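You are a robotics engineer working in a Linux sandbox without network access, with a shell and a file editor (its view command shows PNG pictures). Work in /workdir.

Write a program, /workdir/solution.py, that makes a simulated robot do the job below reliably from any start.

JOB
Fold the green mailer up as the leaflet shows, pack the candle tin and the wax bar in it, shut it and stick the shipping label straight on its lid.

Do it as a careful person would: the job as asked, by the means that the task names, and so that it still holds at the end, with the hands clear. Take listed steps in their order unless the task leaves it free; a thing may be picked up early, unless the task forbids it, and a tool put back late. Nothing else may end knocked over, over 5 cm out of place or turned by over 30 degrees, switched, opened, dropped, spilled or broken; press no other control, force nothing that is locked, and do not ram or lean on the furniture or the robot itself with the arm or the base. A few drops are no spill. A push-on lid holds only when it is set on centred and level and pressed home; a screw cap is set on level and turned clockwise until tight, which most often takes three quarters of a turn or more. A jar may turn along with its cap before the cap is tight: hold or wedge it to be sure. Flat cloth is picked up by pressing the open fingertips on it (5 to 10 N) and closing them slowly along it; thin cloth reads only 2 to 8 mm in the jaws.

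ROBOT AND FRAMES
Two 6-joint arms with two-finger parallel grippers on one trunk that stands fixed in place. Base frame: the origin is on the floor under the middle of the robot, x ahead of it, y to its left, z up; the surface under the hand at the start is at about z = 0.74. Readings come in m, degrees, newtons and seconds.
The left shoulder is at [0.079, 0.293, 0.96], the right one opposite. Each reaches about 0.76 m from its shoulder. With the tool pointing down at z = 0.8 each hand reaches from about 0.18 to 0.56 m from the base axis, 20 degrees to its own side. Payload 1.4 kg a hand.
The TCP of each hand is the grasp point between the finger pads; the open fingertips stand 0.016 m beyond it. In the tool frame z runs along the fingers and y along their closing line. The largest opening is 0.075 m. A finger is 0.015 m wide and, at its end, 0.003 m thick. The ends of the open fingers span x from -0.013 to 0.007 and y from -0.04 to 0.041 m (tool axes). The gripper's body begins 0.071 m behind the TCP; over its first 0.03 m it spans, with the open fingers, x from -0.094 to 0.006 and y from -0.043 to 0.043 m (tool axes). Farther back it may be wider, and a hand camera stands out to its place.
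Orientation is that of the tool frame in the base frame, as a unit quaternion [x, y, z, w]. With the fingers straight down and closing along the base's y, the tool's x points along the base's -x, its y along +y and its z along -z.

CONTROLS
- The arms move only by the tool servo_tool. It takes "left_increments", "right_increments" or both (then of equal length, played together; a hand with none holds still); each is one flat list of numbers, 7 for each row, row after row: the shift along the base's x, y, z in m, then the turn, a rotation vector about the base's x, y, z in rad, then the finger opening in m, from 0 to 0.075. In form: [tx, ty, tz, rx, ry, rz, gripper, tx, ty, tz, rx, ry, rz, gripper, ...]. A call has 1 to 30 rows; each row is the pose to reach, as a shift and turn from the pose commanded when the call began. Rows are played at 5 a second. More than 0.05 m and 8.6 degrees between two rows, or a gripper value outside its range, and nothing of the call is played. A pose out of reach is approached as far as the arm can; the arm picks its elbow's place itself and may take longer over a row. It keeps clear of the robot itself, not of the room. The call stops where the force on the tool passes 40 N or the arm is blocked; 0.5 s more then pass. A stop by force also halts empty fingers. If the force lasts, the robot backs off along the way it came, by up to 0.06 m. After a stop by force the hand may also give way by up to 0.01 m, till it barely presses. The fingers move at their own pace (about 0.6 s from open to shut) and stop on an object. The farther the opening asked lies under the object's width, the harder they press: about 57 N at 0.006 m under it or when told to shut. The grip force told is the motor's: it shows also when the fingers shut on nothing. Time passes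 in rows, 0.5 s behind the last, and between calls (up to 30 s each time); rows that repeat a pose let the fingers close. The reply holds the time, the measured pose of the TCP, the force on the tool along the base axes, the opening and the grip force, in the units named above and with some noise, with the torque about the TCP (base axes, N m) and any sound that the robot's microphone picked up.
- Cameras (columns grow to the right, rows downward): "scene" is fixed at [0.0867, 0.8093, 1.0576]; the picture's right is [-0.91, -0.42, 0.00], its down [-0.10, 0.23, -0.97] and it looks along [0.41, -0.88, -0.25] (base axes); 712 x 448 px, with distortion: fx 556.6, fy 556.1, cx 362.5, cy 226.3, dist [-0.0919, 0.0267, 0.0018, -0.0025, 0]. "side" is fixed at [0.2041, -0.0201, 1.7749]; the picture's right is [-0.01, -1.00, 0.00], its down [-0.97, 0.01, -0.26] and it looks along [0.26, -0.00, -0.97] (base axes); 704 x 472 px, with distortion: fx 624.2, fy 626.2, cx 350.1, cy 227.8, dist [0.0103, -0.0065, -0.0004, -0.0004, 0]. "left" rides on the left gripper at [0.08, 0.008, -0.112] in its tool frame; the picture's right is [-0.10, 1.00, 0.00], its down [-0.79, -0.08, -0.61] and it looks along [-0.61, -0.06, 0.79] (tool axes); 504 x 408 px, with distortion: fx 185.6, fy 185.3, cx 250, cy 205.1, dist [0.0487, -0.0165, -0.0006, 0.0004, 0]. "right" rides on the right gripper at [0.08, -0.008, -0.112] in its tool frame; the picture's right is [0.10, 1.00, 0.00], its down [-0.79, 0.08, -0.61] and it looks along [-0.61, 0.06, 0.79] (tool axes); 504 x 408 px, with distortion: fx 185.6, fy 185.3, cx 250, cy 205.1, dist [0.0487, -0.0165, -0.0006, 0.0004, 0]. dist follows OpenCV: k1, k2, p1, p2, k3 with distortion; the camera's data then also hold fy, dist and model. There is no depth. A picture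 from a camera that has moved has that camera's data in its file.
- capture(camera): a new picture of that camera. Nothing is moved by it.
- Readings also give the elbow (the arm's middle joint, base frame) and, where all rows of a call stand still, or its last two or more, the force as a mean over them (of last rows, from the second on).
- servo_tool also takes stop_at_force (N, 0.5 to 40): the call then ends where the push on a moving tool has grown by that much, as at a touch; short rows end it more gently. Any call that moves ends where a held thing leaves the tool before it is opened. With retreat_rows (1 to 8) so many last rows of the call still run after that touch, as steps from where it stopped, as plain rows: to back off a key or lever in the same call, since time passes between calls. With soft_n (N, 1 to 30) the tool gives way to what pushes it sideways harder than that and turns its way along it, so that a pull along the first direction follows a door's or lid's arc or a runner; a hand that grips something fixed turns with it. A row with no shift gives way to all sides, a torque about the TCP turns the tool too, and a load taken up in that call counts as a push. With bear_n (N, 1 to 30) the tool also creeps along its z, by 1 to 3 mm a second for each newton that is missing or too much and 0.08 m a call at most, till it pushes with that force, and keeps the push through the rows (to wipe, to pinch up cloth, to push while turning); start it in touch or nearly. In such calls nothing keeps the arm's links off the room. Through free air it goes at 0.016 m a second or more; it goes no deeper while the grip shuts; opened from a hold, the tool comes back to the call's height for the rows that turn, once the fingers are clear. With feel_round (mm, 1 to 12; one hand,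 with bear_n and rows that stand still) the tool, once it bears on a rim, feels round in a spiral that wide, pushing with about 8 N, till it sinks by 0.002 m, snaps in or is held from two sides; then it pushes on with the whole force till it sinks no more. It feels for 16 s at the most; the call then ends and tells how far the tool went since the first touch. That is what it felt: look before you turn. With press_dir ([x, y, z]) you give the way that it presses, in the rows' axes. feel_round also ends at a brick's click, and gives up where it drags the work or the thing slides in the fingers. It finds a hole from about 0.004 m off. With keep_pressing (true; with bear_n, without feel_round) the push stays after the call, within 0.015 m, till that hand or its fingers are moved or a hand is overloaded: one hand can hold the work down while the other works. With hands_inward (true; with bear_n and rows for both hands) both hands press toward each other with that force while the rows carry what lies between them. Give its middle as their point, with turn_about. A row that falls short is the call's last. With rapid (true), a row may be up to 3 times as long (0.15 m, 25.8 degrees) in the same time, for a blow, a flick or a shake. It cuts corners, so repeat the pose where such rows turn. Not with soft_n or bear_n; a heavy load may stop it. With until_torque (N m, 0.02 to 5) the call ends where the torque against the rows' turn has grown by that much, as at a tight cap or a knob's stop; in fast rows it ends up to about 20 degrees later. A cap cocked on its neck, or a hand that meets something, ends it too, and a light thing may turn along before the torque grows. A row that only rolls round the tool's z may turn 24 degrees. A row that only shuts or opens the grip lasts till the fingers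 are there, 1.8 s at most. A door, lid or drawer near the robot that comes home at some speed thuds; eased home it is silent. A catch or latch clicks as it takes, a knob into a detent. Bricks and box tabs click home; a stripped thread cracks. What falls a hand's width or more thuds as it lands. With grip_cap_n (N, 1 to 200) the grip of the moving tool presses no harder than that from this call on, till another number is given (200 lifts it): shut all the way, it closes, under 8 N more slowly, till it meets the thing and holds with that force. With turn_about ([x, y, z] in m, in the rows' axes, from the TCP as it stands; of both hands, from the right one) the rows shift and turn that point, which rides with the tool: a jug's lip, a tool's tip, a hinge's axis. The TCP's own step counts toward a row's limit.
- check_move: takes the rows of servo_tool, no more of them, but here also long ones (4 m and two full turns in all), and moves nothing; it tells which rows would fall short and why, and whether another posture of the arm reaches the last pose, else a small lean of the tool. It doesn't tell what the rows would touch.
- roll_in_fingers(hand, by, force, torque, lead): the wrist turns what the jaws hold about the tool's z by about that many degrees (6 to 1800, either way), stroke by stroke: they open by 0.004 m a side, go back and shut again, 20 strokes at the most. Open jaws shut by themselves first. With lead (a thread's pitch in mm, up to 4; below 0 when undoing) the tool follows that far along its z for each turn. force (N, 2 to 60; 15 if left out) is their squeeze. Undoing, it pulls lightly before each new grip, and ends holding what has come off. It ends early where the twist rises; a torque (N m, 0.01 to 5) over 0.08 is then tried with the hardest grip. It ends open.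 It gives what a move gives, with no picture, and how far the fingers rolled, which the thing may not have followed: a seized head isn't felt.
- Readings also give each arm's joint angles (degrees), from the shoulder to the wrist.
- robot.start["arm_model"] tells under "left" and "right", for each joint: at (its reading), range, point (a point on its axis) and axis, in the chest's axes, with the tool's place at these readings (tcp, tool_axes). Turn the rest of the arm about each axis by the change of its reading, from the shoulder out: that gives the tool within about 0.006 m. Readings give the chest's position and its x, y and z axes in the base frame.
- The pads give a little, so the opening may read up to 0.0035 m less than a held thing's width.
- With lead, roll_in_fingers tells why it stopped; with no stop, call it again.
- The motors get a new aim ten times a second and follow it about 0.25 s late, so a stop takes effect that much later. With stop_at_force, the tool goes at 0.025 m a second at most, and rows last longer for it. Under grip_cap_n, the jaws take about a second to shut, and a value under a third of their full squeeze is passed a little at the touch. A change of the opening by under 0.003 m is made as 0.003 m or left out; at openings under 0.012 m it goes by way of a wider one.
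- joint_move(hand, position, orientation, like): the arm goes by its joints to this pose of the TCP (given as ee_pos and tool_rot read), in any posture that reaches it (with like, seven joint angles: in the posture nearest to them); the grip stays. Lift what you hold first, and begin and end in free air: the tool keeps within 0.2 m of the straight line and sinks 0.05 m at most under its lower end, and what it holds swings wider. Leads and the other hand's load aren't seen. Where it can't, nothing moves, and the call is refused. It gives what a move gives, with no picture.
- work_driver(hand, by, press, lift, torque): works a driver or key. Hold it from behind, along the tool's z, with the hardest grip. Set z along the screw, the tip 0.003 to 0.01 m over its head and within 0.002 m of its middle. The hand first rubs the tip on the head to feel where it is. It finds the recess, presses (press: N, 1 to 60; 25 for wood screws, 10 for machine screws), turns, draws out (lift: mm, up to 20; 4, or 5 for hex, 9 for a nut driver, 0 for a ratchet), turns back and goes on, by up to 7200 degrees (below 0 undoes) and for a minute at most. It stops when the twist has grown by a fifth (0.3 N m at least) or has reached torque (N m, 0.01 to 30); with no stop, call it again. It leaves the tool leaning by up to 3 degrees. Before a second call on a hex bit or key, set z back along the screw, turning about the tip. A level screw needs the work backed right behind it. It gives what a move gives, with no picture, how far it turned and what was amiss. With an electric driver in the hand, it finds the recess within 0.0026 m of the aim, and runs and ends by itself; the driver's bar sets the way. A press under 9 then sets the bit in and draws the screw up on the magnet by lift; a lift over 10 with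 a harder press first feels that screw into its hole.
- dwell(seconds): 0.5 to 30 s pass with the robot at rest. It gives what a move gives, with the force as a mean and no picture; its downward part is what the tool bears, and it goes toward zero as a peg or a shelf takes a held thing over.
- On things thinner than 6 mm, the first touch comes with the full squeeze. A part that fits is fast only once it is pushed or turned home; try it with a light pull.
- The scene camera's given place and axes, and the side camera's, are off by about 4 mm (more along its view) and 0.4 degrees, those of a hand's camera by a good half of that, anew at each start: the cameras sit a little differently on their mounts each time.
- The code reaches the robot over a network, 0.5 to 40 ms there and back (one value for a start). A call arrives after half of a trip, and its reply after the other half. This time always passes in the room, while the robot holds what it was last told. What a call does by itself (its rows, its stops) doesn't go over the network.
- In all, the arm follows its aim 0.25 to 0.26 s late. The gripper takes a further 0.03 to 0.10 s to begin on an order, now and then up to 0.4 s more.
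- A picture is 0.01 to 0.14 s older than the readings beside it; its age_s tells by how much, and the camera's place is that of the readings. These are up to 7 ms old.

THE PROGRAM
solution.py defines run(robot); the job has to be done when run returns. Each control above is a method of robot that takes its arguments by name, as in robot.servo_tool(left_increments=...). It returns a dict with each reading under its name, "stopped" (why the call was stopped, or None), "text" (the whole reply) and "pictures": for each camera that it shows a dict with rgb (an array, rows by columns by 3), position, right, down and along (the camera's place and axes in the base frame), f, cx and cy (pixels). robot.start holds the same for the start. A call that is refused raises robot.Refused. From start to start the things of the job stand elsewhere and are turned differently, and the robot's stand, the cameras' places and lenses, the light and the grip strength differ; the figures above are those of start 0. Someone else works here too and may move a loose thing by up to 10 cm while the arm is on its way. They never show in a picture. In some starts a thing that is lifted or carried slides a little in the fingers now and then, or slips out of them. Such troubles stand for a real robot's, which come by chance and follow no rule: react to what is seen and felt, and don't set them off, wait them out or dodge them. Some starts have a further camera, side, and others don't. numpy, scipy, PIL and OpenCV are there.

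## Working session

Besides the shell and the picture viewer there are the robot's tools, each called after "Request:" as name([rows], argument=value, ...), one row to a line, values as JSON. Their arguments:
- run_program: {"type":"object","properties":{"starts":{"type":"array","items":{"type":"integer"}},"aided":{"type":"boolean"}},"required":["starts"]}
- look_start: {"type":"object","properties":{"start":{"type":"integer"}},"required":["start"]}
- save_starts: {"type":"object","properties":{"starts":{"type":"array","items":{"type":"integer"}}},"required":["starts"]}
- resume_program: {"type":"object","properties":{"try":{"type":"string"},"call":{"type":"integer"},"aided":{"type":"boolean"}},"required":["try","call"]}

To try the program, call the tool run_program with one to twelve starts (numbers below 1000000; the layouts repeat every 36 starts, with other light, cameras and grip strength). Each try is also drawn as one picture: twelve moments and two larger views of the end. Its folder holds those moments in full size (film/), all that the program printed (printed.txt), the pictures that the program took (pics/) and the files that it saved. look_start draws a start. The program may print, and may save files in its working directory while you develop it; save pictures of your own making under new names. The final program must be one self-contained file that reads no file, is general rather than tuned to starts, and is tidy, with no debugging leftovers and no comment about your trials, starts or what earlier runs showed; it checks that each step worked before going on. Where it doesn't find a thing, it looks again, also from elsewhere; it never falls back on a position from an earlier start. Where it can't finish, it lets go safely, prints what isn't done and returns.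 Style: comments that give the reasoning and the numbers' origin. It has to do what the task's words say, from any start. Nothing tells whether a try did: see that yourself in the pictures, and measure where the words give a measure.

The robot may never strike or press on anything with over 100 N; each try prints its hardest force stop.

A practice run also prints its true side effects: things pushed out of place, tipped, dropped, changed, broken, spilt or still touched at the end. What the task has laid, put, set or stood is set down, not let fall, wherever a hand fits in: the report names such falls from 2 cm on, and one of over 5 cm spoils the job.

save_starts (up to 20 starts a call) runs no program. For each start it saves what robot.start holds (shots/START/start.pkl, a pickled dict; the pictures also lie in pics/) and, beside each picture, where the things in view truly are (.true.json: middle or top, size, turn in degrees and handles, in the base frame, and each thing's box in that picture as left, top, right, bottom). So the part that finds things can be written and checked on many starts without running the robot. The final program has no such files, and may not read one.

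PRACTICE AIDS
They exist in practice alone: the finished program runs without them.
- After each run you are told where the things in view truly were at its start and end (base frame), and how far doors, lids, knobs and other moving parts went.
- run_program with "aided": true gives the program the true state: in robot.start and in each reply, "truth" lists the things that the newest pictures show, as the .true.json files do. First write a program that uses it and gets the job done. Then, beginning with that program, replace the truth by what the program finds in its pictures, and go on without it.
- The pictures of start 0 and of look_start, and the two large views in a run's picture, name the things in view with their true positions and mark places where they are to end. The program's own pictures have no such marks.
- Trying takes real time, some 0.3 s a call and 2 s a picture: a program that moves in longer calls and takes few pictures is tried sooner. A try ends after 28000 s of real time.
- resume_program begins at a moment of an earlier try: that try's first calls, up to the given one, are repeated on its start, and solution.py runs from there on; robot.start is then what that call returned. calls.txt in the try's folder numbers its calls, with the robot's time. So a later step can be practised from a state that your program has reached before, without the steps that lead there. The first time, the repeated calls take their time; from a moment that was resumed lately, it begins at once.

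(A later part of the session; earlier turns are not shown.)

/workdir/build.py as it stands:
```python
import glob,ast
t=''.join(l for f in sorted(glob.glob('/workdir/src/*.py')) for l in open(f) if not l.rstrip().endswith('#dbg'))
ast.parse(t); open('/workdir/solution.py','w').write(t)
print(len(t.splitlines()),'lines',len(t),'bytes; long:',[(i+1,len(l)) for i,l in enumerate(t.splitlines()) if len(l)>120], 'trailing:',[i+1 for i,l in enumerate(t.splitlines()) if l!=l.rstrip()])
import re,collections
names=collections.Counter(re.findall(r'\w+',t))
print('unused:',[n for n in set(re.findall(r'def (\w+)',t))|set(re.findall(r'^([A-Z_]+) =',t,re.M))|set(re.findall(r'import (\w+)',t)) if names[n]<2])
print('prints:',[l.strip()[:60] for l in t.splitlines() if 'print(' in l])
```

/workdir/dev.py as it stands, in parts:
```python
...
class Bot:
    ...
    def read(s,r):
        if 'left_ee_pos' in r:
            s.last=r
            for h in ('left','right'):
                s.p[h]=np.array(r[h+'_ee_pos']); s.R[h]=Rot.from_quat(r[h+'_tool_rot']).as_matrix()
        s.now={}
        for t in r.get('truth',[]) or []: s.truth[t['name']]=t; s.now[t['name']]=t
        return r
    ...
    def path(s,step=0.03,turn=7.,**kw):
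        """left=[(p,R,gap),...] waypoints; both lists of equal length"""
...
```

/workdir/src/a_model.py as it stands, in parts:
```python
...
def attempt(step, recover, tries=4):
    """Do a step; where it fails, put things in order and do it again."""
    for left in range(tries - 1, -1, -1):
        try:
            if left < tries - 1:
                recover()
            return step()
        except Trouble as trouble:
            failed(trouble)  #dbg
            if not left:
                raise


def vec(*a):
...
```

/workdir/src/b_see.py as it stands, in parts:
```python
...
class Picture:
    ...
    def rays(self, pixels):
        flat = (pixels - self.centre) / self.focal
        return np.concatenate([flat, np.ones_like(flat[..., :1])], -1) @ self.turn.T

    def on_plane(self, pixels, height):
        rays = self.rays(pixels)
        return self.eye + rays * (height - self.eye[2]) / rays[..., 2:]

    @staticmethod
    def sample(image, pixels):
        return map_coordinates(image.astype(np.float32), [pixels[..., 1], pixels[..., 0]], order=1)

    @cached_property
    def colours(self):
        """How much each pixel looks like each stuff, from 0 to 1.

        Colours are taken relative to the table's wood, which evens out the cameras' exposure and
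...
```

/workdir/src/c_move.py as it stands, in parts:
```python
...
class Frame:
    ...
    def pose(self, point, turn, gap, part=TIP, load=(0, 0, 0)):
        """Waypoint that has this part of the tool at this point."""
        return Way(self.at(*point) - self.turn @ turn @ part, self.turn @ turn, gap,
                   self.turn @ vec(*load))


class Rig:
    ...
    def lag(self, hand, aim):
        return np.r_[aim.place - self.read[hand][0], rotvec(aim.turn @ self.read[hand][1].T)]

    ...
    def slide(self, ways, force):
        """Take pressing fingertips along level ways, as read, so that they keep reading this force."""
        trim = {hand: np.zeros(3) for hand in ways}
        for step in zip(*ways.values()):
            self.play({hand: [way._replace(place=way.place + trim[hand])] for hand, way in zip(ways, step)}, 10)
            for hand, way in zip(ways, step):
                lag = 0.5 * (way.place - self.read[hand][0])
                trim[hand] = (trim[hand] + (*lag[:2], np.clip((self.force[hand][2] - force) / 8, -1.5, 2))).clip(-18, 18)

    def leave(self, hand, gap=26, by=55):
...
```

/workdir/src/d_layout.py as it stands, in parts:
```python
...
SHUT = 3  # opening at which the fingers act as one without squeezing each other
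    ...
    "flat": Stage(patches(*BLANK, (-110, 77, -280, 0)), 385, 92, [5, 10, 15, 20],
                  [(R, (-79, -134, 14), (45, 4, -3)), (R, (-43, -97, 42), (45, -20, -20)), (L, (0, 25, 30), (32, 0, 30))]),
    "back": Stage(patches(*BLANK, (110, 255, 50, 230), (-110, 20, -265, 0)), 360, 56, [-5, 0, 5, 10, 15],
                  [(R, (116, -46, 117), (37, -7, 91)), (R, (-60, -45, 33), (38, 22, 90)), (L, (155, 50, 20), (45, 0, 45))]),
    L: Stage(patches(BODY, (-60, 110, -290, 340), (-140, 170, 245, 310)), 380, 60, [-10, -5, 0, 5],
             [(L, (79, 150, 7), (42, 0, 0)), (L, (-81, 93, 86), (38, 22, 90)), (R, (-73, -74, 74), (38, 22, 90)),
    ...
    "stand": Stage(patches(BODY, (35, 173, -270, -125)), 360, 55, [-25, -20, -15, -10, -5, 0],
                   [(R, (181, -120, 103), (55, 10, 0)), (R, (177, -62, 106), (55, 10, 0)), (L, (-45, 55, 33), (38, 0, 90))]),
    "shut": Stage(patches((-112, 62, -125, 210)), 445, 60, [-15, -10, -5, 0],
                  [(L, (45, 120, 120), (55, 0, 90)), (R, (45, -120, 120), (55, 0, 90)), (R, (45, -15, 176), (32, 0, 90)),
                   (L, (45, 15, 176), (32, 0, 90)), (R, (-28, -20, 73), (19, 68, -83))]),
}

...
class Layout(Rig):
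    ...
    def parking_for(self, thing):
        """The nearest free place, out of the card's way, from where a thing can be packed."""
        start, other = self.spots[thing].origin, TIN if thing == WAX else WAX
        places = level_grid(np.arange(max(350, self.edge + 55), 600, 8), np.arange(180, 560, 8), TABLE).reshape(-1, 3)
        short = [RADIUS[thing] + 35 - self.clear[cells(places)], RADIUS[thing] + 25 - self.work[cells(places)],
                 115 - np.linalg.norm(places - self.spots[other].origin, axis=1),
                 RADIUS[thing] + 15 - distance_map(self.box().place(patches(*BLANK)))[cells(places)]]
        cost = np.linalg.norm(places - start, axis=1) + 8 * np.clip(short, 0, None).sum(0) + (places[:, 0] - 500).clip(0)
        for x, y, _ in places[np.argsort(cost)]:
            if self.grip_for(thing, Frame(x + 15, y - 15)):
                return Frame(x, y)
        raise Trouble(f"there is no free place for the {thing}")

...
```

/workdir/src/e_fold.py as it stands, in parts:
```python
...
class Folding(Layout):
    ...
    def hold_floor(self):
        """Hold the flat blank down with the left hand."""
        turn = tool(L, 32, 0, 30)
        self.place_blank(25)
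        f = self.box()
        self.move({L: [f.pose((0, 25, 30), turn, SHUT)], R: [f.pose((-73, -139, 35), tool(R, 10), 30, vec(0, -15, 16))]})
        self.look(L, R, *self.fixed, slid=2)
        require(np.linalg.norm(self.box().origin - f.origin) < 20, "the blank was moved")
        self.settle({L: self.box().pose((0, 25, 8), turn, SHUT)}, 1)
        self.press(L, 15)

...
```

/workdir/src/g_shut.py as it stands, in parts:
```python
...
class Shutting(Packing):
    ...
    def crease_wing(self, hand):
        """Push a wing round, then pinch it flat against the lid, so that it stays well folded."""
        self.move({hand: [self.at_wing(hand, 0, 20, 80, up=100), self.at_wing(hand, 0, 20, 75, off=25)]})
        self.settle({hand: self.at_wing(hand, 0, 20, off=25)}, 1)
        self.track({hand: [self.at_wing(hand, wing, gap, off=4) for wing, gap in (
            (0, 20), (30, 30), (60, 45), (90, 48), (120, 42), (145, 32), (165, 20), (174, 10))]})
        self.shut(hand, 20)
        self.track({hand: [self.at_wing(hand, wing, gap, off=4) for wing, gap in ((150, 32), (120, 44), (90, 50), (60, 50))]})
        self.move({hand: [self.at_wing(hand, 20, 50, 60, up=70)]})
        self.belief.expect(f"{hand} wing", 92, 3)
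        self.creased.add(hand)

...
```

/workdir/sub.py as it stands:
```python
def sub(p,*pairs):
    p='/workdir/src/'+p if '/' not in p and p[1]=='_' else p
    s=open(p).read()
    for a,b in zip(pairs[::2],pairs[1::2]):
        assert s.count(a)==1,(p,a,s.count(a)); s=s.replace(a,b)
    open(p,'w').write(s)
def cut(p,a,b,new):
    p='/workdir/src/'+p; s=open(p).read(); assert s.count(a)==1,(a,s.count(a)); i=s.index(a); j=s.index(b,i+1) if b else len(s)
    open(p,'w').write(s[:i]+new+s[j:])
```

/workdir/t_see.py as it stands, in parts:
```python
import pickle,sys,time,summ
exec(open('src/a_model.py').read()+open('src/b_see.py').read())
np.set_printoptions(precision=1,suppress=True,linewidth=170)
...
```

```bash
cd /workdir; cat > /tmp/e.py <<'EOF'
import sys; sys.path.insert(0,'/workdir')
from sub import *
cut('b_see.py','    def on_plane(self, pixels, height):','    @staticmethod','')
sub('a_model.py','''            if not left:
                raise
''','''            if not left:
                raise
            print(f"Trying again, because {trouble}.")
''')
sub('c_move.py','''                lag = 0.5 * (way.place - self.read[hand][0])
                trim[hand] = (trim[hand] + (*lag[:2], np.clip((self.force[hand][2] - force) / 8, -1.5, 2))).clip(-18, 18)
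''','''                lag, rise = way.place - self.read[hand][0], np.clip((self.force[hand][2] - force) / 8, -1.5, 2)
                trim[hand] = (trim[hand] + (*0.5 * lag[:2], rise)).clip(-18, 18)
''')
sub('d_layout.py','(45, -20, -20)), (L,','(45, -20, -20)),\n                   (L,',
'(R, (-60, -45, 33), (38, 22, 90)), (L,','(R, (-60, -45, 33), (38, 22, 90)),\n                   (L,',
'(R, (177, -62, 106), (55, 10, 0)), (L,','(R, (177, -62, 106), (55, 10, 0)),\n                    (L,',
'''(R, (45, -120, 120), (55, 0, 90)), (R, (45, -15, 176), (32, 0, 90)),
                   (L, (45, 15, 176), (32, 0, 90)), (R,''','''(R, (45, -120, 120), (55, 0, 90)),
                   (R, (45, -15, 176), (32, 0, 90)), (L, (45, 15, 176), (32, 0, 90)),
                   (R,''',
'''        cost = np.linalg.norm(places - start, axis=1) + 8 * np.clip(short, 0, None).sum(0) + (places[:, 0] - 500).clip(0)
''','''        cost = (np.linalg.norm(places - start, axis=1) + 8 * np.clip(short, 0, None).sum(0)
                + (places[:, 0] - 500).clip(0))
''')
sub('e_fold.py','turn, SHUT)], R: [f.pose((-73, -139, 35)','turn, SHUT)],\n                   R: [f.pose((-73, -139, 35)')
sub('g_shut.py','''off=4) for wing, gap in ((150, 32), (120, 44), (90, 50), (60, 50))]})''','''off=4) for wing, gap in (
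            (150, 32), (120, 44), (90, 50), (60, 50))]})''')
EOF
python3 /tmp/e.py; python3 build.py; WHO=1 OMP_NUM_THREADS=1 python3 t_plan.py f "[31]" 2>&1 | sed 's/.*shoves//' | cut -c1-200; cp solution.py sol_103.py; cp -r src src_103; python3 -c "print([s%36 for s in [1039,1040,1041,1042,1008,1009,1010,1011,1012,1014,1015,1016]])"
```

```text
2010 lines 100463 bytes; long: [] trailing: []
unused: ['run', '__getitem__', 'numpy']
prints: ['print(f"Trying again, because {trouble}.")', 'print(f"Not done: {\', \'.join(list(steps)[done:])}, because {']
 1 w(627 271)>(566 268) (45, 70) 
[31, 32, 33, 34, 0, 1, 2, 3, 4, 6, 7, 8]
```

Request:
run_program(starts=[1039,1040,1041,1042,1009,1010,1011,1012,1014,1015,1016,1027], aided=false)

```text
start 1039: the program ran to its end; ended at 846 s after 777 calls; force stops 0; side effects: none; picture: runs/103_start1039/film.png
truly, at the start (base frame, m): green mailer middle [0.394, -0.1, 0.741], turned -102.0 degrees; candle tin middle [0.453, 0.238, 0.75], turned -31.0 degrees; green mailer inside top [0.398, -0.101, 0.743], turned -102.0 degrees; wax bar middle [0.627, 0.271, 0.749], turned -130.0 degrees; shipping label middle [0.531, -0.342, 0.815], turned -79.0 degrees; green mailer front wall middle [0.318, -0.084, 0.741], turned to -0.0 degrees (shut 90.0, open 0.0); green mailer right front ear middle [0.297, -0.192, 0.741], turned to -0.0 degrees (shut 90.0, open 0.0); green mailer right outer wall middle [0.369, -0.222, 0.741], turned to -0.0 degrees (shut 90.0, open 0.0); green mailer right wall top middle [0.362, -0.256, 0.741], turned to -0.0 degrees (shut 90.0, open 0.0); green mailer left front ear middle [0.342, 0.023, 0.741], turned to -0.0 degrees (shut 90.0, open 0.0); green mailer back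 wall middle [0.471, -0.116, 0.741], turned to -0.0 degrees (shut 90.0, open 0.0); green mailer right back ear middle [0.447, -0.223, 0.741], turned to 0.0 degrees (shut 90.0, open 0.0); green mailer right inner wall middle [0.355, -0.29, 0.741], turned to -0.0 degrees (shut 90.0, open 0.0); green mailer left outer wall middle [0.42, 0.023, 0.741], turned to -0.0 degrees (shut 90.0, open 0.0); green mailer left back ear middle [0.491, -0.008, 0.741], turned to 0.0 degrees (shut 90.0, open 0.0); green mailer left wall top middle [0.427, 0.057, 0.741], turned to -0.0 degrees (shut 90.0, open 0.0)
truly, at the end (base frame, m): shipping label middle [0.451, -0.032, 0.804], turned -90.0 degrees; green mailer left wall top middle [0.455, 0.077, 0.804], turned to 94.3 degrees (shut 90.0, open 0.0); green mailer right wall top middle [0.448, -0.103, 0.804], turned to 94.3 degrees (shut 90.0, open 0.0); green mailer right front ear middle [0.422, -0.102, 0.772], turned to 89.4 degrees (shut 90.0, open 0.0); green mailer left outer wall middle [0.455, 0.08, 0.773], turned to 89.6 degrees (shut 90.0, open 0.0); green mailer right outer wall middle [0.448, -0.107, 0.773], turned to 89.6 degrees (shut 90.0, open 0.0); green mailer left inner wall middle [0.455, 0.073, 0.773], turned to 85.0 degrees (shut 90.0, open 0.0); green mailer right lid wing middle [0.451, -0.095, 0.78], turned to 89.3 degrees (shut 90.0, open 0.0); green mailer right inner wall middle [0.449, -0.099, 0.773], turned to 85.0 degrees (shut 90.0, open 0.0); green mailer front wall middle [0.405, -0.011, 0.773], turned to 89.2 degrees (shut 90.0, open 0.0); green mailer tuck flap middle [0.408, -0.012, 0.772], turned to 88.1 degrees (shut 90.0, open 0.0); green mailer lid middle [0.452, -0.013, 0.802], turned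 to 91.5 degrees (shut 90.0, open 0.0); green mailer back wall middle [0.497, -0.015, 0.773], turned to 91.2 degrees (shut 90.0, open 0.0); label feeder middle [0.574, -0.334, 0.777], turned -79.0 degrees
truly, parts that move: green mailer front wall turns from 90 (shut) to 0 (open) degrees: -0 at the start, -21.8 to 112.3 on the way, 89.2 at the end; green mailer right front ear turns from 90 (shut) to 0 (open) degrees: -0 at the start, -0 to 163.3 on the way, 89.4 at the end; green mailer right outer wall turns from 90 (shut) to 0 (open) degrees: -0 at the start, -7.1 to 90.4 on the way, 89.6 at the end; green mailer right wall top turns from 90 (shut) to 0 (open) degrees: -0 at the start, -0 to 99.2 on the way, 94.3 at the end; green mailer left front ear turns from 90 (shut) to 0 (open) degrees: -0 at the start, -0 to 162.6 on the way, 90.1 at the end; green mailer back wall turns from 90 (shut) to 0 (open) degrees: -0 at the start, -0 to 115.3 on the way, 91.2 at the end; green mailer right back ear turns from 90 (shut) to 0 (open) degrees: 0 at the start, -2.7 to 140.2 on the way, 89.4 at the end; green mailer right inner wall turns from 90 (shut) to 0 (open) degrees: -0 at the start, -0 to 110.6 on the way, 85 at the end

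start 1040: the program ran to its end; ended at 952 s after 846 calls; force stops 0; side effects: none; picture: runs/103_start1040/film.png
truly, at the start (base frame, m): green mailer middle [0.462, 0.082, 0.741], turned -122.0 degrees; candle tin middle [0.432, 0.306, 0.75], turned 17.0 degrees; green mailer inside top [0.465, 0.08, 0.743], turned -122.0 degrees; wax bar middle [0.681, 0.177, 0.749], turned -147.0 degrees; shipping label middle [0.61, -0.201, 0.815], turned -87.0 degrees; green mailer left front ear middle [0.454, 0.216, 0.741], turned to -0.0 degrees (shut 90.0, open 0.0); green mailer right inner wall middle [0.36, -0.083, 0.741], turned to -0.0 degrees (shut 90.0, open 0.0); green mailer right front ear middle [0.339, 0.028, 0.741], turned to -0.0 degrees (shut 90.0, open 0.0); green mailer right wall top middle [0.378, -0.054, 0.741], turned to -0.0 degrees (shut 90.0, open 0.0); green mailer front wall middle [0.396, 0.123, 0.741], turned to 0.0 degrees (shut 90.0, open 0.0); green mailer right outer wall middle [0.396, -0.025, 0.741], turned to -0.0 degrees (shut 90.0, open 0.0); green mailer left outer wall middle [0.527, 0.188, 0.741], turned to -0.0 degrees (shut 90.0, open 0.0); green mailer left wall top middle [0.545, 0.218, 0.741], turned to -0.0 degrees (shut 90.0, open 0.0); green mailer left inner wall middle [0.563, 0.247, 0.741], turned to -0.0 degrees (shut 90.0, open 0.0); green mailer right back ear middle [0.469, -0.052, 0.741], turned to 0.0 degrees (shut 90.0, open 0.0); green mailer left back ear middle [0.584, 0.136, 0.741], turned to 0.0 degrees (shut 90.0, open 0.0)
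truly, at the end (base frame, m): green mailer middle [0.457, 0.003, 0.741], turned -94.0 degrees; shipping label middle [0.454, -0.015, 0.804], turned -93.0 degrees; green mailer right wall top middle [0.45, -0.087, 0.804], turned to 93.7 degrees (shut 90.0, open 0.0); green mailer left wall top middle [0.463, 0.093, 0.804], turned to 94.3 degrees (shut 90.0, open 0.0); green mailer right front ear middle [0.424, -0.084, 0.772], turned to 89.4 degrees (shut 90.0, open 0.0); green mailer right outer wall middle [0.45, -0.09, 0.773], turned to 89.6 degrees (shut 90.0, open 0.0); green mailer right lid wing middle [0.453, -0.078, 0.78], turned to 91.4 degrees (shut 90.0, open 0.0); green mailer right inner wall middle [0.45, -0.083, 0.773], turned to 85.6 degrees (shut 90.0, open 0.0); green mailer left outer wall middle [0.464, 0.097, 0.773], turned to 89.6 degrees (shut 90.0, open 0.0); green mailer left inner wall middle [0.463, 0.09, 0.773], turned to 85.0 degrees (shut 90.0, open 0.0); green mailer front wall middle [0.41, 0.007, 0.773], turned to 89.2 degrees (shut 90.0, open 0.0); green mailer tuck flap middle [0.413, 0.007, 0.772], turned to 88.1 degrees (shut 90.0, open 0.0); green mailer lid middle [0.457, 0.003, 0.802], turned to 91.5 degrees (shut 90.0, open 0.0); green mailer back wall middle [0.503, 0.0, 0.773], turned to 91.2 degrees (shut 90.0, open 0.0); label feeder middle [0.654, -0.199, 0.777], turned -87.0 degrees
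truly, parts that move: green mailer left front ear turns from 90 (shut) to 0 (open) degrees: -0 at the start, -0 to 141.8 on the way, 89.9 at the end; green mailer right inner wall turns from 90 (shut) to 0 (open) degrees: -0 at the start, -0 to 111.2 on the way, 85.6 at the end; green mailer right front ear turns from 90 (shut) to 0 (open) degrees: -0 at the start, -0 to 160.6 on the way, 89.4 at the end; green mailer right wall top turns from 90 (shut) to 0 (open) degrees: -0 at the start, -0 to 98.4 on the way, 93.7 at the end; green mailer front wall turns from 90 (shut) to 0 (open) degrees: 0 at the start, -23.9 to 112.1 on the way, 89.2 at the end; green mailer right outer wall turns from 90 (shut) to 0 (open) degrees: -0 at the start, -6.9 to 90.4 on the way, 89.6 at the end; green mailer left outer wall turns from 90 (shut) to 0 (open) degrees: -0 at the start, -0 to 90.4 on the way, 89.6 at the end; green mailer left wall top turns from 90 (shut) to 0 (open) degrees: -0 at the start, -0 to 101 on the way, 94.3 at the end
Trying again, because the fingers missed the candle tin.
Trying again, because the arm was stopped (stopped in row 1 (left hand): the held thing left the tool; the commanded pose is now the measured one).

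start 1041: the program ran to its end; ended at 797 s after 753 calls; force stops 0; side effects: none; picture: runs/103_start1041/film.png
truly, at the start (base frame, m): green mailer middle [0.457, 0.121, 0.741], turned -80.0 degrees; candle tin middle [0.531, 0.355, 0.75], turned -22.0 degrees; green mailer inside top [0.461, 0.122, 0.743], turned -80.0 degrees; wax bar middle [0.404, 0.436, 0.749], turned 110.0 degrees; shipping label middle [0.568, -0.283, 0.815], turned -100.0 degrees; green mailer right front ear middle [0.401, -0.001, 0.741], turned to -0.0 degrees (shut 90.0, open 0.0); green mailer front wall middle [0.38, 0.108, 0.741], turned to 0.0 degrees (shut 90.0, open 0.0); green mailer left front ear middle [0.363, 0.216, 0.741], turned to -0.0 degrees (shut 90.0, open 0.0); green mailer right outer wall middle [0.478, -0.002, 0.741], turned to -0.0 degrees (shut 90.0, open 0.0); green mailer right wall top middle [0.485, -0.036, 0.741], turned to -0.0 degrees (shut 90.0, open 0.0); green mailer left outer wall middle [0.435, 0.244, 0.741], turned to -0.0 degrees (shut 90.0, open 0.0); green mailer left wall top middle [0.429, 0.279, 0.741], turned to -0.0 degrees (shut 90.0, open 0.0); green mailer right inner wall middle [0.49, -0.07, 0.741], turned to -0.0 degrees (shut 90.0, open 0.0); green mailer left inner wall middle [0.423, 0.312, 0.741], turned to -0.0 degrees (shut 90.0, open 0.0); green mailer left back ear middle [0.513, 0.243, 0.741], turned to 0.0 degrees (shut 90.0, open 0.0); green mailer right back ear middle [0.551, 0.026, 0.741], turned to 0.0 degrees (shut 90.0, open 0.0)
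truly, at the end (base frame, m): green mailer middle [0.446, 0.006, 0.741], turned -91.0 degrees; shipping label middle [0.445, -0.013, 0.804], turned -90.0 degrees; green mailer left wall top middle [0.448, 0.097, 0.804], turned to 94.1 degrees (shut 90.0, open 0.0); green mailer right wall top middle [0.445, -0.084, 0.804], turned to 93.6 degrees (shut 90.0, open 0.0); green mailer right front ear middle [0.418, -0.083, 0.772], turned to 89.4 degrees (shut 90.0, open 0.0); green mailer left outer wall middle [0.448, 0.1, 0.773], turned to 89.6 degrees (shut 90.0, open 0.0); green mailer right outer wall middle [0.445, -0.087, 0.773], turned to 89.6 degrees (shut 90.0, open 0.0); green mailer right lid wing middle [0.447, -0.075, 0.78], turned to 91.4 degrees (shut 90.0, open 0.0); green mailer left inner wall middle [0.448, 0.093, 0.773], turned to 85.2 degrees (shut 90.0, open 0.0); green mailer right inner wall middle [0.445, -0.08, 0.773], turned to 85.8 degrees (shut 90.0, open 0.0); green mailer front wall middle [0.399, 0.007, 0.773], turned to 89.2 degrees (shut 90.0, open 0.0); green mailer lid middle [0.447, 0.006, 0.802], turned to 91.5 degrees (shut 90.0, open 0.0); green mailer tuck flap middle [0.402, 0.007, 0.772], turned to 88.1 degrees (shut 90.0, open 0.0); green mailer back wall middle [0.492, 0.006, 0.773], turned to 91.2 degrees (shut 90.0, open 0.0); label feeder middle [0.611, -0.291, 0.777], turned -100.0 degrees
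truly, parts that move: green mailer right front ear turns from 90 (shut) to 0 (open) degrees: -0 at the start, -0 to 156.4 on the way, 89.4 at the end; green mailer front wall turns from 90 (shut) to 0 (open) degrees: 0 at the start, -27.4 to 112.5 on the way, 89.2 at the end; green mailer left front ear turns from 90 (shut) to 0 (open) degrees: -0 at the start, -0 to 162.1 on the way, 89.4 at the end; green mailer right outer wall turns from 90 (shut) to 0 (open) degrees: -0 at the start, -7.4 to 90.4 on the way, 89.6 at the end; green mailer right wall top turns from 90 (shut) to 0 (open) degrees: -0 at the start, -0 to 98.4 on the way, 93.6 at the end; green mailer left outer wall turns from 90 (shut) to 0 (open) degrees: -0 at the start, -0 to 91.6 on the way, 89.6 at the end; green mailer left wall top turns from 90 (shut) to 0 (open) degrees: -0 at the start, -0 to 102.1 on the way, 94.1 at the end; green mailer right inner wall turns from 90 (shut) to 0 (open) degrees: -0 at the start, -0 to 111.5 on the way, 85.8 at the end

start 1042: the program ran to its end; ended at 827 s after 760 calls; force stops 0; side effects: none; picture: runs/103_start1042/film.png
truly, at the start (base frame, m): green mailer middle [0.416, 0.168, 0.741], turned -85.0 degrees; candle tin middle [0.455, 0.467, 0.75], turned -94.0 degrees; green mailer inside top [0.42, 0.168, 0.743], turned -85.0 degrees; wax bar middle [0.591, 0.387, 0.749], turned -117.0 degrees; shipping label middle [0.571, -0.237, 0.815], turned -88.0 degrees; green mailer left wall top middle [0.403, 0.327, 0.741], turned to -0.0 degrees (shut 90.0, open 0.0); green mailer left inner wall middle [0.4, 0.361, 0.741], turned to -0.0 degrees (shut 90.0, open 0.0); green mailer left outer wall middle [0.406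, 0.293, 0.741], turned to -0.0 degrees (shut 90.0, open 0.0); green mailer left front ear middle [0.331, 0.271, 0.741], turned to -0.0 degrees (shut 90.0, open 0.0); green mailer right front ear middle [0.349, 0.052, 0.741], turned to -0.0 degrees (shut 90.0, open 0.0); green mailer left back ear middle [0.483, 0.284, 0.741], turned to 0.0 degrees (shut 90.0, open 0.0); green mailer right inner wall middle [0.432, -0.025, 0.741], turned to -0.0 degrees (shut 90.0, open 0.0); green mailer right wall top middle [0.429, 0.009, 0.741], turned to -0.0 degrees (shut 90.0, open 0.0); green mailer right outer wall middle [0.427, 0.043, 0.741], turned to -0.0 degrees (shut 90.0, open 0.0); green mailer front wall middle [0.339, 0.161, 0.741], turned to 0.0 degrees (shut 90.0, open 0.0); green mailer left lid wing middle [0.56, 0.285, 0.741], turned to 0.0 degrees (shut 90.0, open 0.0)
truly, at the end (base frame, m): shipping label middle [0.437, -0.017, 0.804], turned -93.0 degrees; green mailer right wall top middle [0.439, -0.088, 0.804], turned to 93.5 degrees (shut 90.0, open 0.0); green mailer left wall top middle [0.445, 0.092, 0.804], turned to 94.3 degrees (shut 90.0, open 0.0); green mailer right front ear middle [0.412, -0.087, 0.772], turned to 89.4 degrees (shut 90.0, open 0.0); green mailer right outer wall middle [0.439, -0.092, 0.773], turned to 89.6 degrees (shut 90.0, open 0.0); green mailer right lid wing middle [0.441, -0.081, 0.78], turned to 89.0 degrees (shut 90.0, open 0.0); green mailer right inner wall middle [0.439, -0.084, 0.773], turned to 85.8 degrees (shut 90.0, open 0.0); green mailer left outer wall middle [0.445, 0.095, 0.773], turned to 89.6 degrees (shut 90.0, open 0.0); green mailer left inner wall middle [0.445, 0.088, 0.773], turned to 85.0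 degrees (shut 90.0, open 0.0); green mailer lid middle [0.442, 0.002, 0.802], turned to 91.5 degrees (shut 90.0, open 0.0); green mailer front wall middle [0.395, 0.003, 0.773], turned to 89.2 degrees (shut 90.0, open 0.0); green mailer tuck flap middle [0.398, 0.003, 0.772], turned to 88.1 degrees (shut 90.0, open 0.0); green mailer back wall middle [0.488, 0.0, 0.773], turned to 91.2 degrees (shut 90.0, open 0.0); label feeder middle [0.615, -0.236, 0.777], turned -88.0 degrees
truly, parts that move: green mailer left wall top turns from 90 (shut) to 0 (open) degrees: -0 at the start, -0 to 100.3 on the way, 94.3 at the end; green mailer left inner wall turns from 90 (shut) to 0 (open) degrees: -0 at the start, -0 to 111.1 on the way, 85 at the end; green mailer left outer wall turns from 90 (shut) to 0 (open) degrees: -0 at the start, -0 to 90.8 on the way, 89.6 at the end; green mailer left front ear turns from 90 (shut) to 0 (open) degrees: -0 at the start, -0 to 152.3 on the way, 90 at the end; green mailer right front ear turns from 90 (shut) to 0 (open) degrees: -0 at the start, -0 to 156.1 on the way, 89.4 at the end; green mailer left back ear turns from 90 (shut) to 0 (open) degrees: 0 at the start, 0 to 123 on the way, 89.9 at the end; green mailer right inner wall turns from 90 (shut) to 0 (open) degrees: -0 at the start, -0 to 111.5 on the way, 85.8 at the end; green mailer right wall top turns from 90 (shut) to 0 (open) degrees: -0 at the start, -0 to 97.7 on the way, 93.5 at the end

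start 1009: the program ran to its end; ended at 944 s after 780 calls; force stops 0; side effects: none; picture: runs/103_start1009/film.png
truly, at the start (base frame, m): green mailer middle [0.48, -0.019, 0.741], turned -75.0 degrees; candle tin middle [0.321, 0.145, 0.75], turned -89.0 degrees; green mailer inside top [0.484, -0.018, 0.743], turned -75.0 degrees; wax bar middle [0.619, 0.284, 0.749], turned -50.0 degrees; shipping label middle [0.607, -0.335, 0.815], turned -103.0 degrees; green mailer right front ear middle [0.435, -0.146, 0.741], turned to -0.0 degrees (shut 90.0, open 0.0); green mailer front wall middle [0.405, -0.04, 0.741], turned to 0.0 degrees (shut 90.0, open 0.0); green mailer right outer wall middle [0.513, -0.14, 0.741], turned to -0.0 degrees (shut 90.0, open 0.0); green mailer right wall top middle [0.522, -0.174, 0.741], turned to -0.0 degrees (shut 90.0, open 0.0); green mailer right inner wall middle [0.531, -0.207, 0.741], turned to -0.0 degrees (shut 90.0, open 0.0); green mailer left front ear middle [0.378, 0.067, 0.741], turned to -0.0 degrees (shut 90.0, open 0.0); green mailer left wall top middle [0.439, 0.135, 0.741], turned to -0.0 degrees (shut 90.0, open 0.0); green mailer left outer wall middle [0.448, 0.101, 0.741], turned to -0.0 degrees (shut 90.0, open 0.0); green mailer right back ear middle [0.583, -0.106, 0.741], turned to 0.0 degrees (shut 90.0, open 0.0); green mailer left inner wall middle [0.43, 0.168, 0.741], turned to -0.0 degrees (shut 90.0, open 0.0); green mailer back wall middle [0.556, 0.001, 0.741], turned to -0.0 degrees (shut 90.0, open 0.0)
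truly, at the end (base frame, m): shipping label middle [0.444, -0.043, 0.804], turned -90.0 degrees; green mailer right wall top middle [0.441, -0.112, 0.804], turned to 94.7 degrees (shut 90.0, open 0.0); green mailer left wall top middle [0.448, 0.069, 0.804], turned to 94.2 degrees (shut 90.0, open 0.0); green mailer right front ear middle [0.414, -0.11, 0.772], turned to 89.4 degrees (shut 90.0, open 0.0); green mailer right outer wall middle [0.44, -0.115, 0.773], turned to 89.6 degrees (shut 90.0, open 0.0); green mailer right lid wing middle [0.443, -0.103, 0.78], turned to 91.5 degrees (shut 90.0, open 0.0); green mailer right inner wall middle [0.441, -0.108, 0.773], turned to 84.6 degrees (shut 90.0, open 0.0); green mailer left outer wall middle [0.448, 0.072, 0.773], turned to 89.6 degrees (shut 90.0, open 0.0); green mailer left inner wall middle [0.448, 0.065, 0.773], turned to 85.1 degrees (shut 90.0, open 0.0); green mailer front wall middle [0.397, -0.02, 0.773], turned to 89.2 degrees (shut 90.0, open 0.0); green mailer lid middle [0.445, -0.021, 0.802], turned to 91.5 degrees (shut 90.0, open 0.0); green mailer tuck flap middle [0.4, -0.02, 0.772], turned to 88.1 degrees (shut 90.0, open 0.0); green mailer back wall middle [0.49, -0.023, 0.773], turned to 91.2 degrees (shut 90.0, open 0.0); label feeder middle [0.65, -0.345, 0.777], turned -103.0 degrees
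truly, parts that move: green mailer right front ear turns from 90 (shut) to 0 (open) degrees: -0 at the start, -0 to 162.2 on the way, 89.4 at the end; green mailer front wall turns from 90 (shut) to 0 (open) degrees: 0 at the start, -25.1 to 112.2 on the way, 89.2 at the end; green mailer right outer wall turns from 90 (shut) to 0 (open) degrees: -0 at the start, -6.8 to 90.4 on the way, 89.6 at the end; green mailer right wall top turns from 90 (shut) to 0 (open) degrees: -0 at the start, -0 to 98.4 on the way, 94.7 at the end; green mailer right inner wall turns from 90 (shut) to 0 (open) degrees: -0 at the start, -0 to 105.2 on the way, 84.6 at the end; green mailer left front ear turns from 90 (shut) to 0 (open) degrees: -0 at the start, -0 to 159.4 on the way, 89.4 at the end; green mailer left wall top turns from 90 (shut) to 0 (open) degrees: -0 at the start, -0.2 to 102.7 on the way, 94.2 at the end; green mailer left outer wall turns from 90 (shut) to 0 (open) degrees: -0 at the start, -1.4 to 90.4 on the way, 89.6 at the end
Trying again, because the fingers missed the wax bar.

start 1010: the program ran to its end; ended at 460 s after 425 calls; force stops 1, the hardest at 40 N; side effects: none; picture: runs/103_start1010/film.png
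truly, at the start (base frame, m): green mailer middle [0.474, -0.016, 0.741], turned -78.0 degrees; candle tin middle [0.685, 0.241, 0.75], turned -6.0 degrees; green mailer inside top [0.478, -0.015, 0.743], turned -78.0 degrees; wax bar middle [0.546, 0.28, 0.749], turned 140.0 degrees; shipping label middle [0.536, -0.326, 0.815], turned -71.0 degrees; green mailer front wall middle [0.398, -0.032, 0.741], turned to 0.0 degrees (shut 90.0, open 0.0); green mailer right front ear middle [0.423, -0.139, 0.741], turned to -0.0 degrees (shut 90.0, open 0.0); green mailer left front ear middle [0.377, 0.076, 0.741], turned to -0.0 degrees (shut 90.0, open 0.0); green mailer right outer wall middle [0.501, -0.138, 0.741], turned to -0.0 degrees (shut 90.0, open 0.0); green mailer right wall top middle [0.508, -0.172, 0.741], turned to -0.0 degrees (shut 90.0, open 0.0); green mailer right inner wall middle [0.515, -0.205, 0.741], turned to -0.0 degrees (shut 90.0, open 0.0); green mailer left outer wall middle [0.448, 0.106, 0.741], turned to -0.0 degrees (shut 90.0, open 0.0); green mailer back wall middle [0.551, 0.001, 0.741], turned to -0.0 degrees (shut 90.0, open 0.0); green mailer right back ear middle [0.572, -0.107, 0.741], turned to 0.0 degrees (shut 90.0, open 0.0); green mailer left wall top middle [0.441, 0.141, 0.741], turned to -0.0 degrees (shut 90.0, open 0.0); green mailer left back ear middle [0.526, 0.108, 0.741], turned to 0.0 degrees (shut 90.0, open 0.0)
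truly, at the end (base frame, m): green mailer middle [0.37, 0.017, 0.741], turned -117.0 degrees; candle tin middle [0.685, 0.241, 0.75], turned -6.0 degrees; green mailer inside top [0.373, 0.015, 0.743], turned -117.0 degrees; wax bar middle [0.546, 0.28, 0.749], turned 140.0 degrees; shipping label middle [0.536, -0.326, 0.815], turned -71.0 degrees; green mailer right lid wing middle [0.357, -0.094, 0.848], turned to -0.5 degrees (shut 90.0, open 0.0); green mailer right inner wall middle [0.3, -0.119, 0.781], turned to 44.4 degrees (shut 90.0, open 0.0); green mailer left lid wing middle [0.452, 0.093, 0.848], turned to 0.6 degrees (shut 90.0, open 0.0); green mailer left wall top middle [0.411, 0.097, 0.805], turned to 80.2 degrees (shut 90.0, open 0.0); green mailer right back ear middle [0.351, -0.091, 0.771], turned to 42.0 degrees (shut 90.0, open 0.0); green mailer left front ear middle [0.387, 0.109, 0.771], turned to 89.4 degrees (shut 90.0, open 0.0); green mailer tuck flap middle [0.394, 0.005, 0.921], turned to 1.5 degrees (shut 90.0, open 0.0); green mailer right wall top middle [0.298, -0.124, 0.749], turned to 54.5 degrees (shut 90.0, open 0.0); green mailer left outer wall middle [0.412, 0.1, 0.773], turned to 89.6 degrees (shut 90.0, open 0.0); green mailer left inner wall middle [0.409, 0.094, 0.775], turned to 99.0 degrees (shut 90.0, open 0.0); green mailer right front ear middle [0.303, -0.056, 0.771], turned to 75.1 degrees (shut 90.0, open 0.0)
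truly, parts that move: green mailer front wall turns from 90 (shut) to 0 (open) degrees: 0 at the start, -27.3 to 111.8 on the way, 90 at the end; green mailer right front ear turns from 90 (shut) to 0 (open) degrees: -0 at the start, -0 to 152.1 on the way, 75.1 at the end; green mailer left front ear turns from 90 (shut) to 0 (open) degrees: -0 at the start, -0 to 157.6 on the way, 89.4 at the end; green mailer right outer wall turns from 90 (shut) to 0 (open) degrees: -0 at the start, -7.2 to 90.3 on the way, 3.3 at the end; green mailer right wall top turns from 90 (shut) to 0 (open) degrees: -0 at the start, -0 to 100 on the way, 54.5 at the end; green mailer right inner wall turns from 90 (shut) to 0 (open) degrees: -0 at the start, -0 to 85.6 on the way, 44.4 at the end; green mailer left outer wall turns from 90 (shut) to 0 (open) degrees: -0 at the start, -2.2 to 92.1 on the way, 89.6 at the end; green mailer back wall turns from 90 (shut) to 0 (open) degrees: -0 at the start, -0 to 124.7 on the way, 90.6 at the end
Trying again, because the arm was stopped (stopped in row 1 (left hand): the force on the tool passed its limit at 40 N (the readings are from after the stop); the commanded pose is now the measured one).
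Trying again, because the right inner wall did not come down.
Trying again, because a right ear stayed out.
Not done: folding the mailer, packing, shutting the lid, sticking on the label, because a right ear stayed out.

start 1011: the program ran to its end; ended at 864 s after 791 calls; force stops 0; side effects: none; picture: runs/103_start1011/film.png
truly, at the start (base frame, m): green mailer middle [0.276, 0.021, 0.741], turned -102.0 degrees; candle tin middle [0.39, 0.376, 0.75], turned 152.0 degrees; green mailer inside top [0.28, 0.02, 0.743], turned -102.0 degrees; wax bar middle [0.567, 0.325, 0.749], turned -54.0 degrees; shipping label middle [0.455, -0.239, 0.815], turned -80.0 degrees; green mailer right outer wall middle [0.249, -0.101, 0.741], turned to -0.0 degrees (shut 90.0, open 0.0); green mailer back wall middle [0.352, 0.004, 0.741], turned to -0.0 degrees (shut 90.0, open 0.0); green mailer right back ear middle [0.327, -0.103, 0.741], turned to 0.0 degrees (shut 90.0, open 0.0); green mailer front wall middle [0.2, 0.038, 0.741], turned to -0.0 degrees (shut 90.0, open 0.0); green mailer right front ear middle [0.177, -0.07, 0.741], turned to -0.0 degrees (shut 90.0, open 0.0); green mailer right wall top middle [0.241, -0.135, 0.741], turned to -0.0 degrees (shut 90.0, open 0.0); green mailer right inner wall middle [0.234, -0.168, 0.741], turned to -0.0 degrees (shut 90.0, open 0.0); green mailer lid middle [0.427, -0.012, 0.741], turned to -0.0 degrees (shut 90.0, open 0.0); green mailer right lid wing middle [0.403, -0.114, 0.741], turned to 0.0 degrees (shut 90.0, open 0.0); green mailer left back ear middle [0.374, 0.112, 0.741], turned to 0.0 degrees (shut 90.0, open 0.0); green mailer left outer wall middle [0.303, 0.143,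 0.741], turned to -0.0 degrees (shut 90.0, open 0.0)
truly, at the end (base frame, m): shipping label middle [0.452, -0.012, 0.804], turned -91.0 degrees; green mailer right wall top middle [0.452, -0.083, 0.804], turned to 94.2 degrees (shut 90.0, open 0.0); green mailer left wall top middle [0.459, 0.097, 0.804], turned to 94.1 degrees (shut 90.0, open 0.0); green mailer right front ear middle [0.425, -0.082, 0.772], turned to 89.4 degrees (shut 90.0, open 0.0); green mailer right outer wall middle [0.452, -0.087, 0.773], turned to 89.6 degrees (shut 90.0, open 0.0); green mailer right lid wing middle [0.454, -0.075, 0.78], turned to 91.7 degrees (shut 90.0, open 0.0); green mailer right inner wall middle [0.452, -0.08, 0.773], turned to 85.2 degrees (shut 90.0, open 0.0); green mailer left outer wall middle [0.459, 0.1, 0.773], turned to 89.6 degrees (shut 90.0, open 0.0); label feeder middle [0.498, -0.232, 0.777], turned -80.0 degrees; green mailer left inner wall middle [0.459, 0.093, 0.773], turned to 85.2 degrees (shut 90.0, open 0.0); green mailer front wall middle [0.408, 0.009, 0.773], turned to 89.2 degrees (shut 90.0, open 0.0); green mailer tuck flap middle [0.411, 0.008, 0.772], turned to 88.1 degrees (shut 90.0, open 0.0); green mailer lid middle [0.456, 0.007, 0.802], turned to 91.5 degrees (shut 90.0, open 0.0); green mailer back wall middle [0.501, 0.005, 0.773], turned to 91.2 degrees (shut 90.0, open 0.0); folded teal t-shirt middle [0.392, 0.586, 0.771], turned -89.0 degrees; folded blue t-shirt middle [0.395, 0.59, 0.75], turned -91.0 degrees
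truly, parts that move: green mailer right outer wall turns from 90 (shut) to 0 (open) degrees: -0 at the start, -6.8 to 90.4 on the way, 89.6 at the end; green mailer back wall turns from 90 (shut) to 0 (open) degrees: -0 at the start, -0 to 117.7 on the way, 91.2 at the end; green mailer right back ear turns from 90 (shut) to 0 (open) degrees: 0 at the start, -0.8 to 134.8 on the way, 89.4 at the end; green mailer front wall turns from 90 (shut) to 0 (open) degrees: -0 at the start, -24.4 to 112.5 on the way, 89.2 at the end; green mailer right front ear turns from 90 (shut) to 0 (open) degrees: -0 at the start, -0 to 150 on the way, 89.4 at the end; green mailer right wall top turns from 90 (shut) to 0 (open) degrees: -0 at the start, -0 to 98.9 on the way, 94.2 at the end; green mailer right inner wall turns from 90 (shut) to 0 (open) degrees: -0 at the start, -0 to 110.6 on the way, 85.2 at the end; green mailer lid turns from 90 (shut) to 0 (open) degrees: -0 at the start, -19.6 to 91.5 on the way, 91.5 at the end
Trying again, because the fingers missed the candle tin.

start 1012: the program ran to its end; ended at 853 s after 786 calls; force stops 0; side effects: none; picture: runs/103_start1012/film.png
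truly, at the start (base frame, m): green mailer middle [0.385, -0.056, 0.741], turned -77.0 degrees; candle tin middle [0.568, 0.266, 0.75], turned -43.0 degrees; green mailer inside top [0.389, -0.055, 0.743], turned -77.0 degrees; wax bar middle [0.467, 0.167, 0.749], turned -134.0 degrees; shipping label middle [0.548, -0.305, 0.815], turned -124.0 degrees; green mailer right front ear middle [0.336, -0.181, 0.741], turned to -0.0 degrees (shut 90.0, open 0.0); green mailer front wall middle [0.309, -0.075, 0.741], turned to -0.0 degrees (shut 90.0, open 0.0); green mailer right outer wall middle [0.414, -0.178, 0.741], turned to -0.0 degrees (shut 90.0, open 0.0); green mailer right wall top middle [0.422, -0.212, 0.741], turned to -0.0 degrees (shut 90.0, open 0.0); green mailer right inner wall middle [0.43, -0.245, 0.741], turned to -0.0 degrees (shut 90.0, open 0.0); green mailer left front ear middle [0.285, 0.033, 0.741], turned to -0.0 degrees (shut 90.0, open 0.0); green mailer right back ear middle [0.485, -0.146, 0.741], turned to 0.0 degrees (shut 90.0, open 0.0); green mailer back wall middle [0.461, -0.038, 0.741], turned to -0.0 degrees (shut 90.0, open 0.0); green mailer left outer wall middle [0.356, 0.065, 0.741], turned to -0.0 degrees (shut 90.0, open 0.0); green mailer left wall top middle [0.348, 0.099, 0.741], turned to -0.0 degrees (shut 90.0, open 0.0); green mailer left back ear middle [0.434, 0.069, 0.741], turned to 0.0 degrees (shut 90.0, open 0.0)
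truly, at the end (base frame, m): shipping label middle [0.47, -0.028, 0.804], turned -89.0 degrees; green mailer left wall top middle [0.474, 0.08, 0.804], turned to 94.1 degrees (shut 90.0, open 0.0); green mailer right wall top middle [0.47, -0.1, 0.804], turned to 93.8 degrees (shut 90.0, open 0.0); green mailer right front ear middle [0.443, -0.099, 0.772], turned to 89.4 degrees (shut 90.0, open 0.0); green mailer left outer wall middle [0.474, 0.084, 0.773], turned to 89.6 degrees (shut 90.0, open 0.0); green mailer right outer wall middle [0.47, -0.103, 0.773], turned to 89.6 degrees (shut 90.0, open 0.0); green mailer left inner wall middle [0.474, 0.076, 0.773], turned to 85.3 degrees (shut 90.0, open 0.0); green mailer right lid wing middle [0.472, -0.092, 0.78], turned to 90.3 degrees (shut 90.0, open 0.0); green mailer right inner wall middle [0.47, -0.096, 0.773], turned to 85.5 degrees (shut 90.0, open 0.0); green mailer front wall middle [0.425, -0.009, 0.773], turned to 89.2 degrees (shut 90.0, open 0.0); green mailer tuck flap middle [0.428, -0.009, 0.772], turned to 88.1 degrees (shut 90.0, open 0.0); green mailer lid middle [0.472, -0.01, 0.802], turned to 91.5 degrees (shut 90.0, open 0.0); green mailer back wall middle [0.518, -0.011, 0.773], turned to 91.2 degrees (shut 90.0, open 0.0); label feeder middle [0.584, -0.33, 0.777], turned -124.0 degrees; folded teal t-shirt middle [0.492, 0.535, 0.771], turned -89.0 degrees; folded blue t-shirt middle [0.495, 0.539, 0.75], turned -91.0 degrees
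truly, parts that move: green mailer right front ear turns from 90 (shut) to 0 (open) degrees: -0 at the start, -0 to 165.1 on the way, 89.4 at the end; green mailer front wall turns from 90 (shut) to 0 (open) degrees: -0 at the start, -25.3 to 113 on the way, 89.2 at the end; green mailer right outer wall turns from 90 (shut) to 0 (open) degrees: -0 at the start, -7.3 to 90.4 on the way, 89.6 at the end; green mailer right wall top turns from 90 (shut) to 0 (open) degrees: -0 at the start, -0 to 98.6 on the way, 93.8 at the end; green mailer right inner wall turns from 90 (shut) to 0 (open) degrees: -0 at the start, -0.1 to 111 on the way, 85.5 at the end; green mailer left front ear turns from 90 (shut) to 0 (open) degrees: -0 at the start, -0 to 151 on the way, 89.9 at the end; green mailer right back ear turns from 90 (shut) to 0 (open) degrees: 0 at the start, -2.6 to 148.5 on the way, 89.4 at the end; green mailer back wall turns from 90 (shut) to 0 (open) degrees: -0 at the start, -0 to 117.2 on the way, 91.2 at the end
Trying again, because the fingers missed the tuck flap.

start 1014: the program ran to its end; ended at 839 s after 790 calls; force stops 0; side effects: none; picture: runs/103_start1014/film.png
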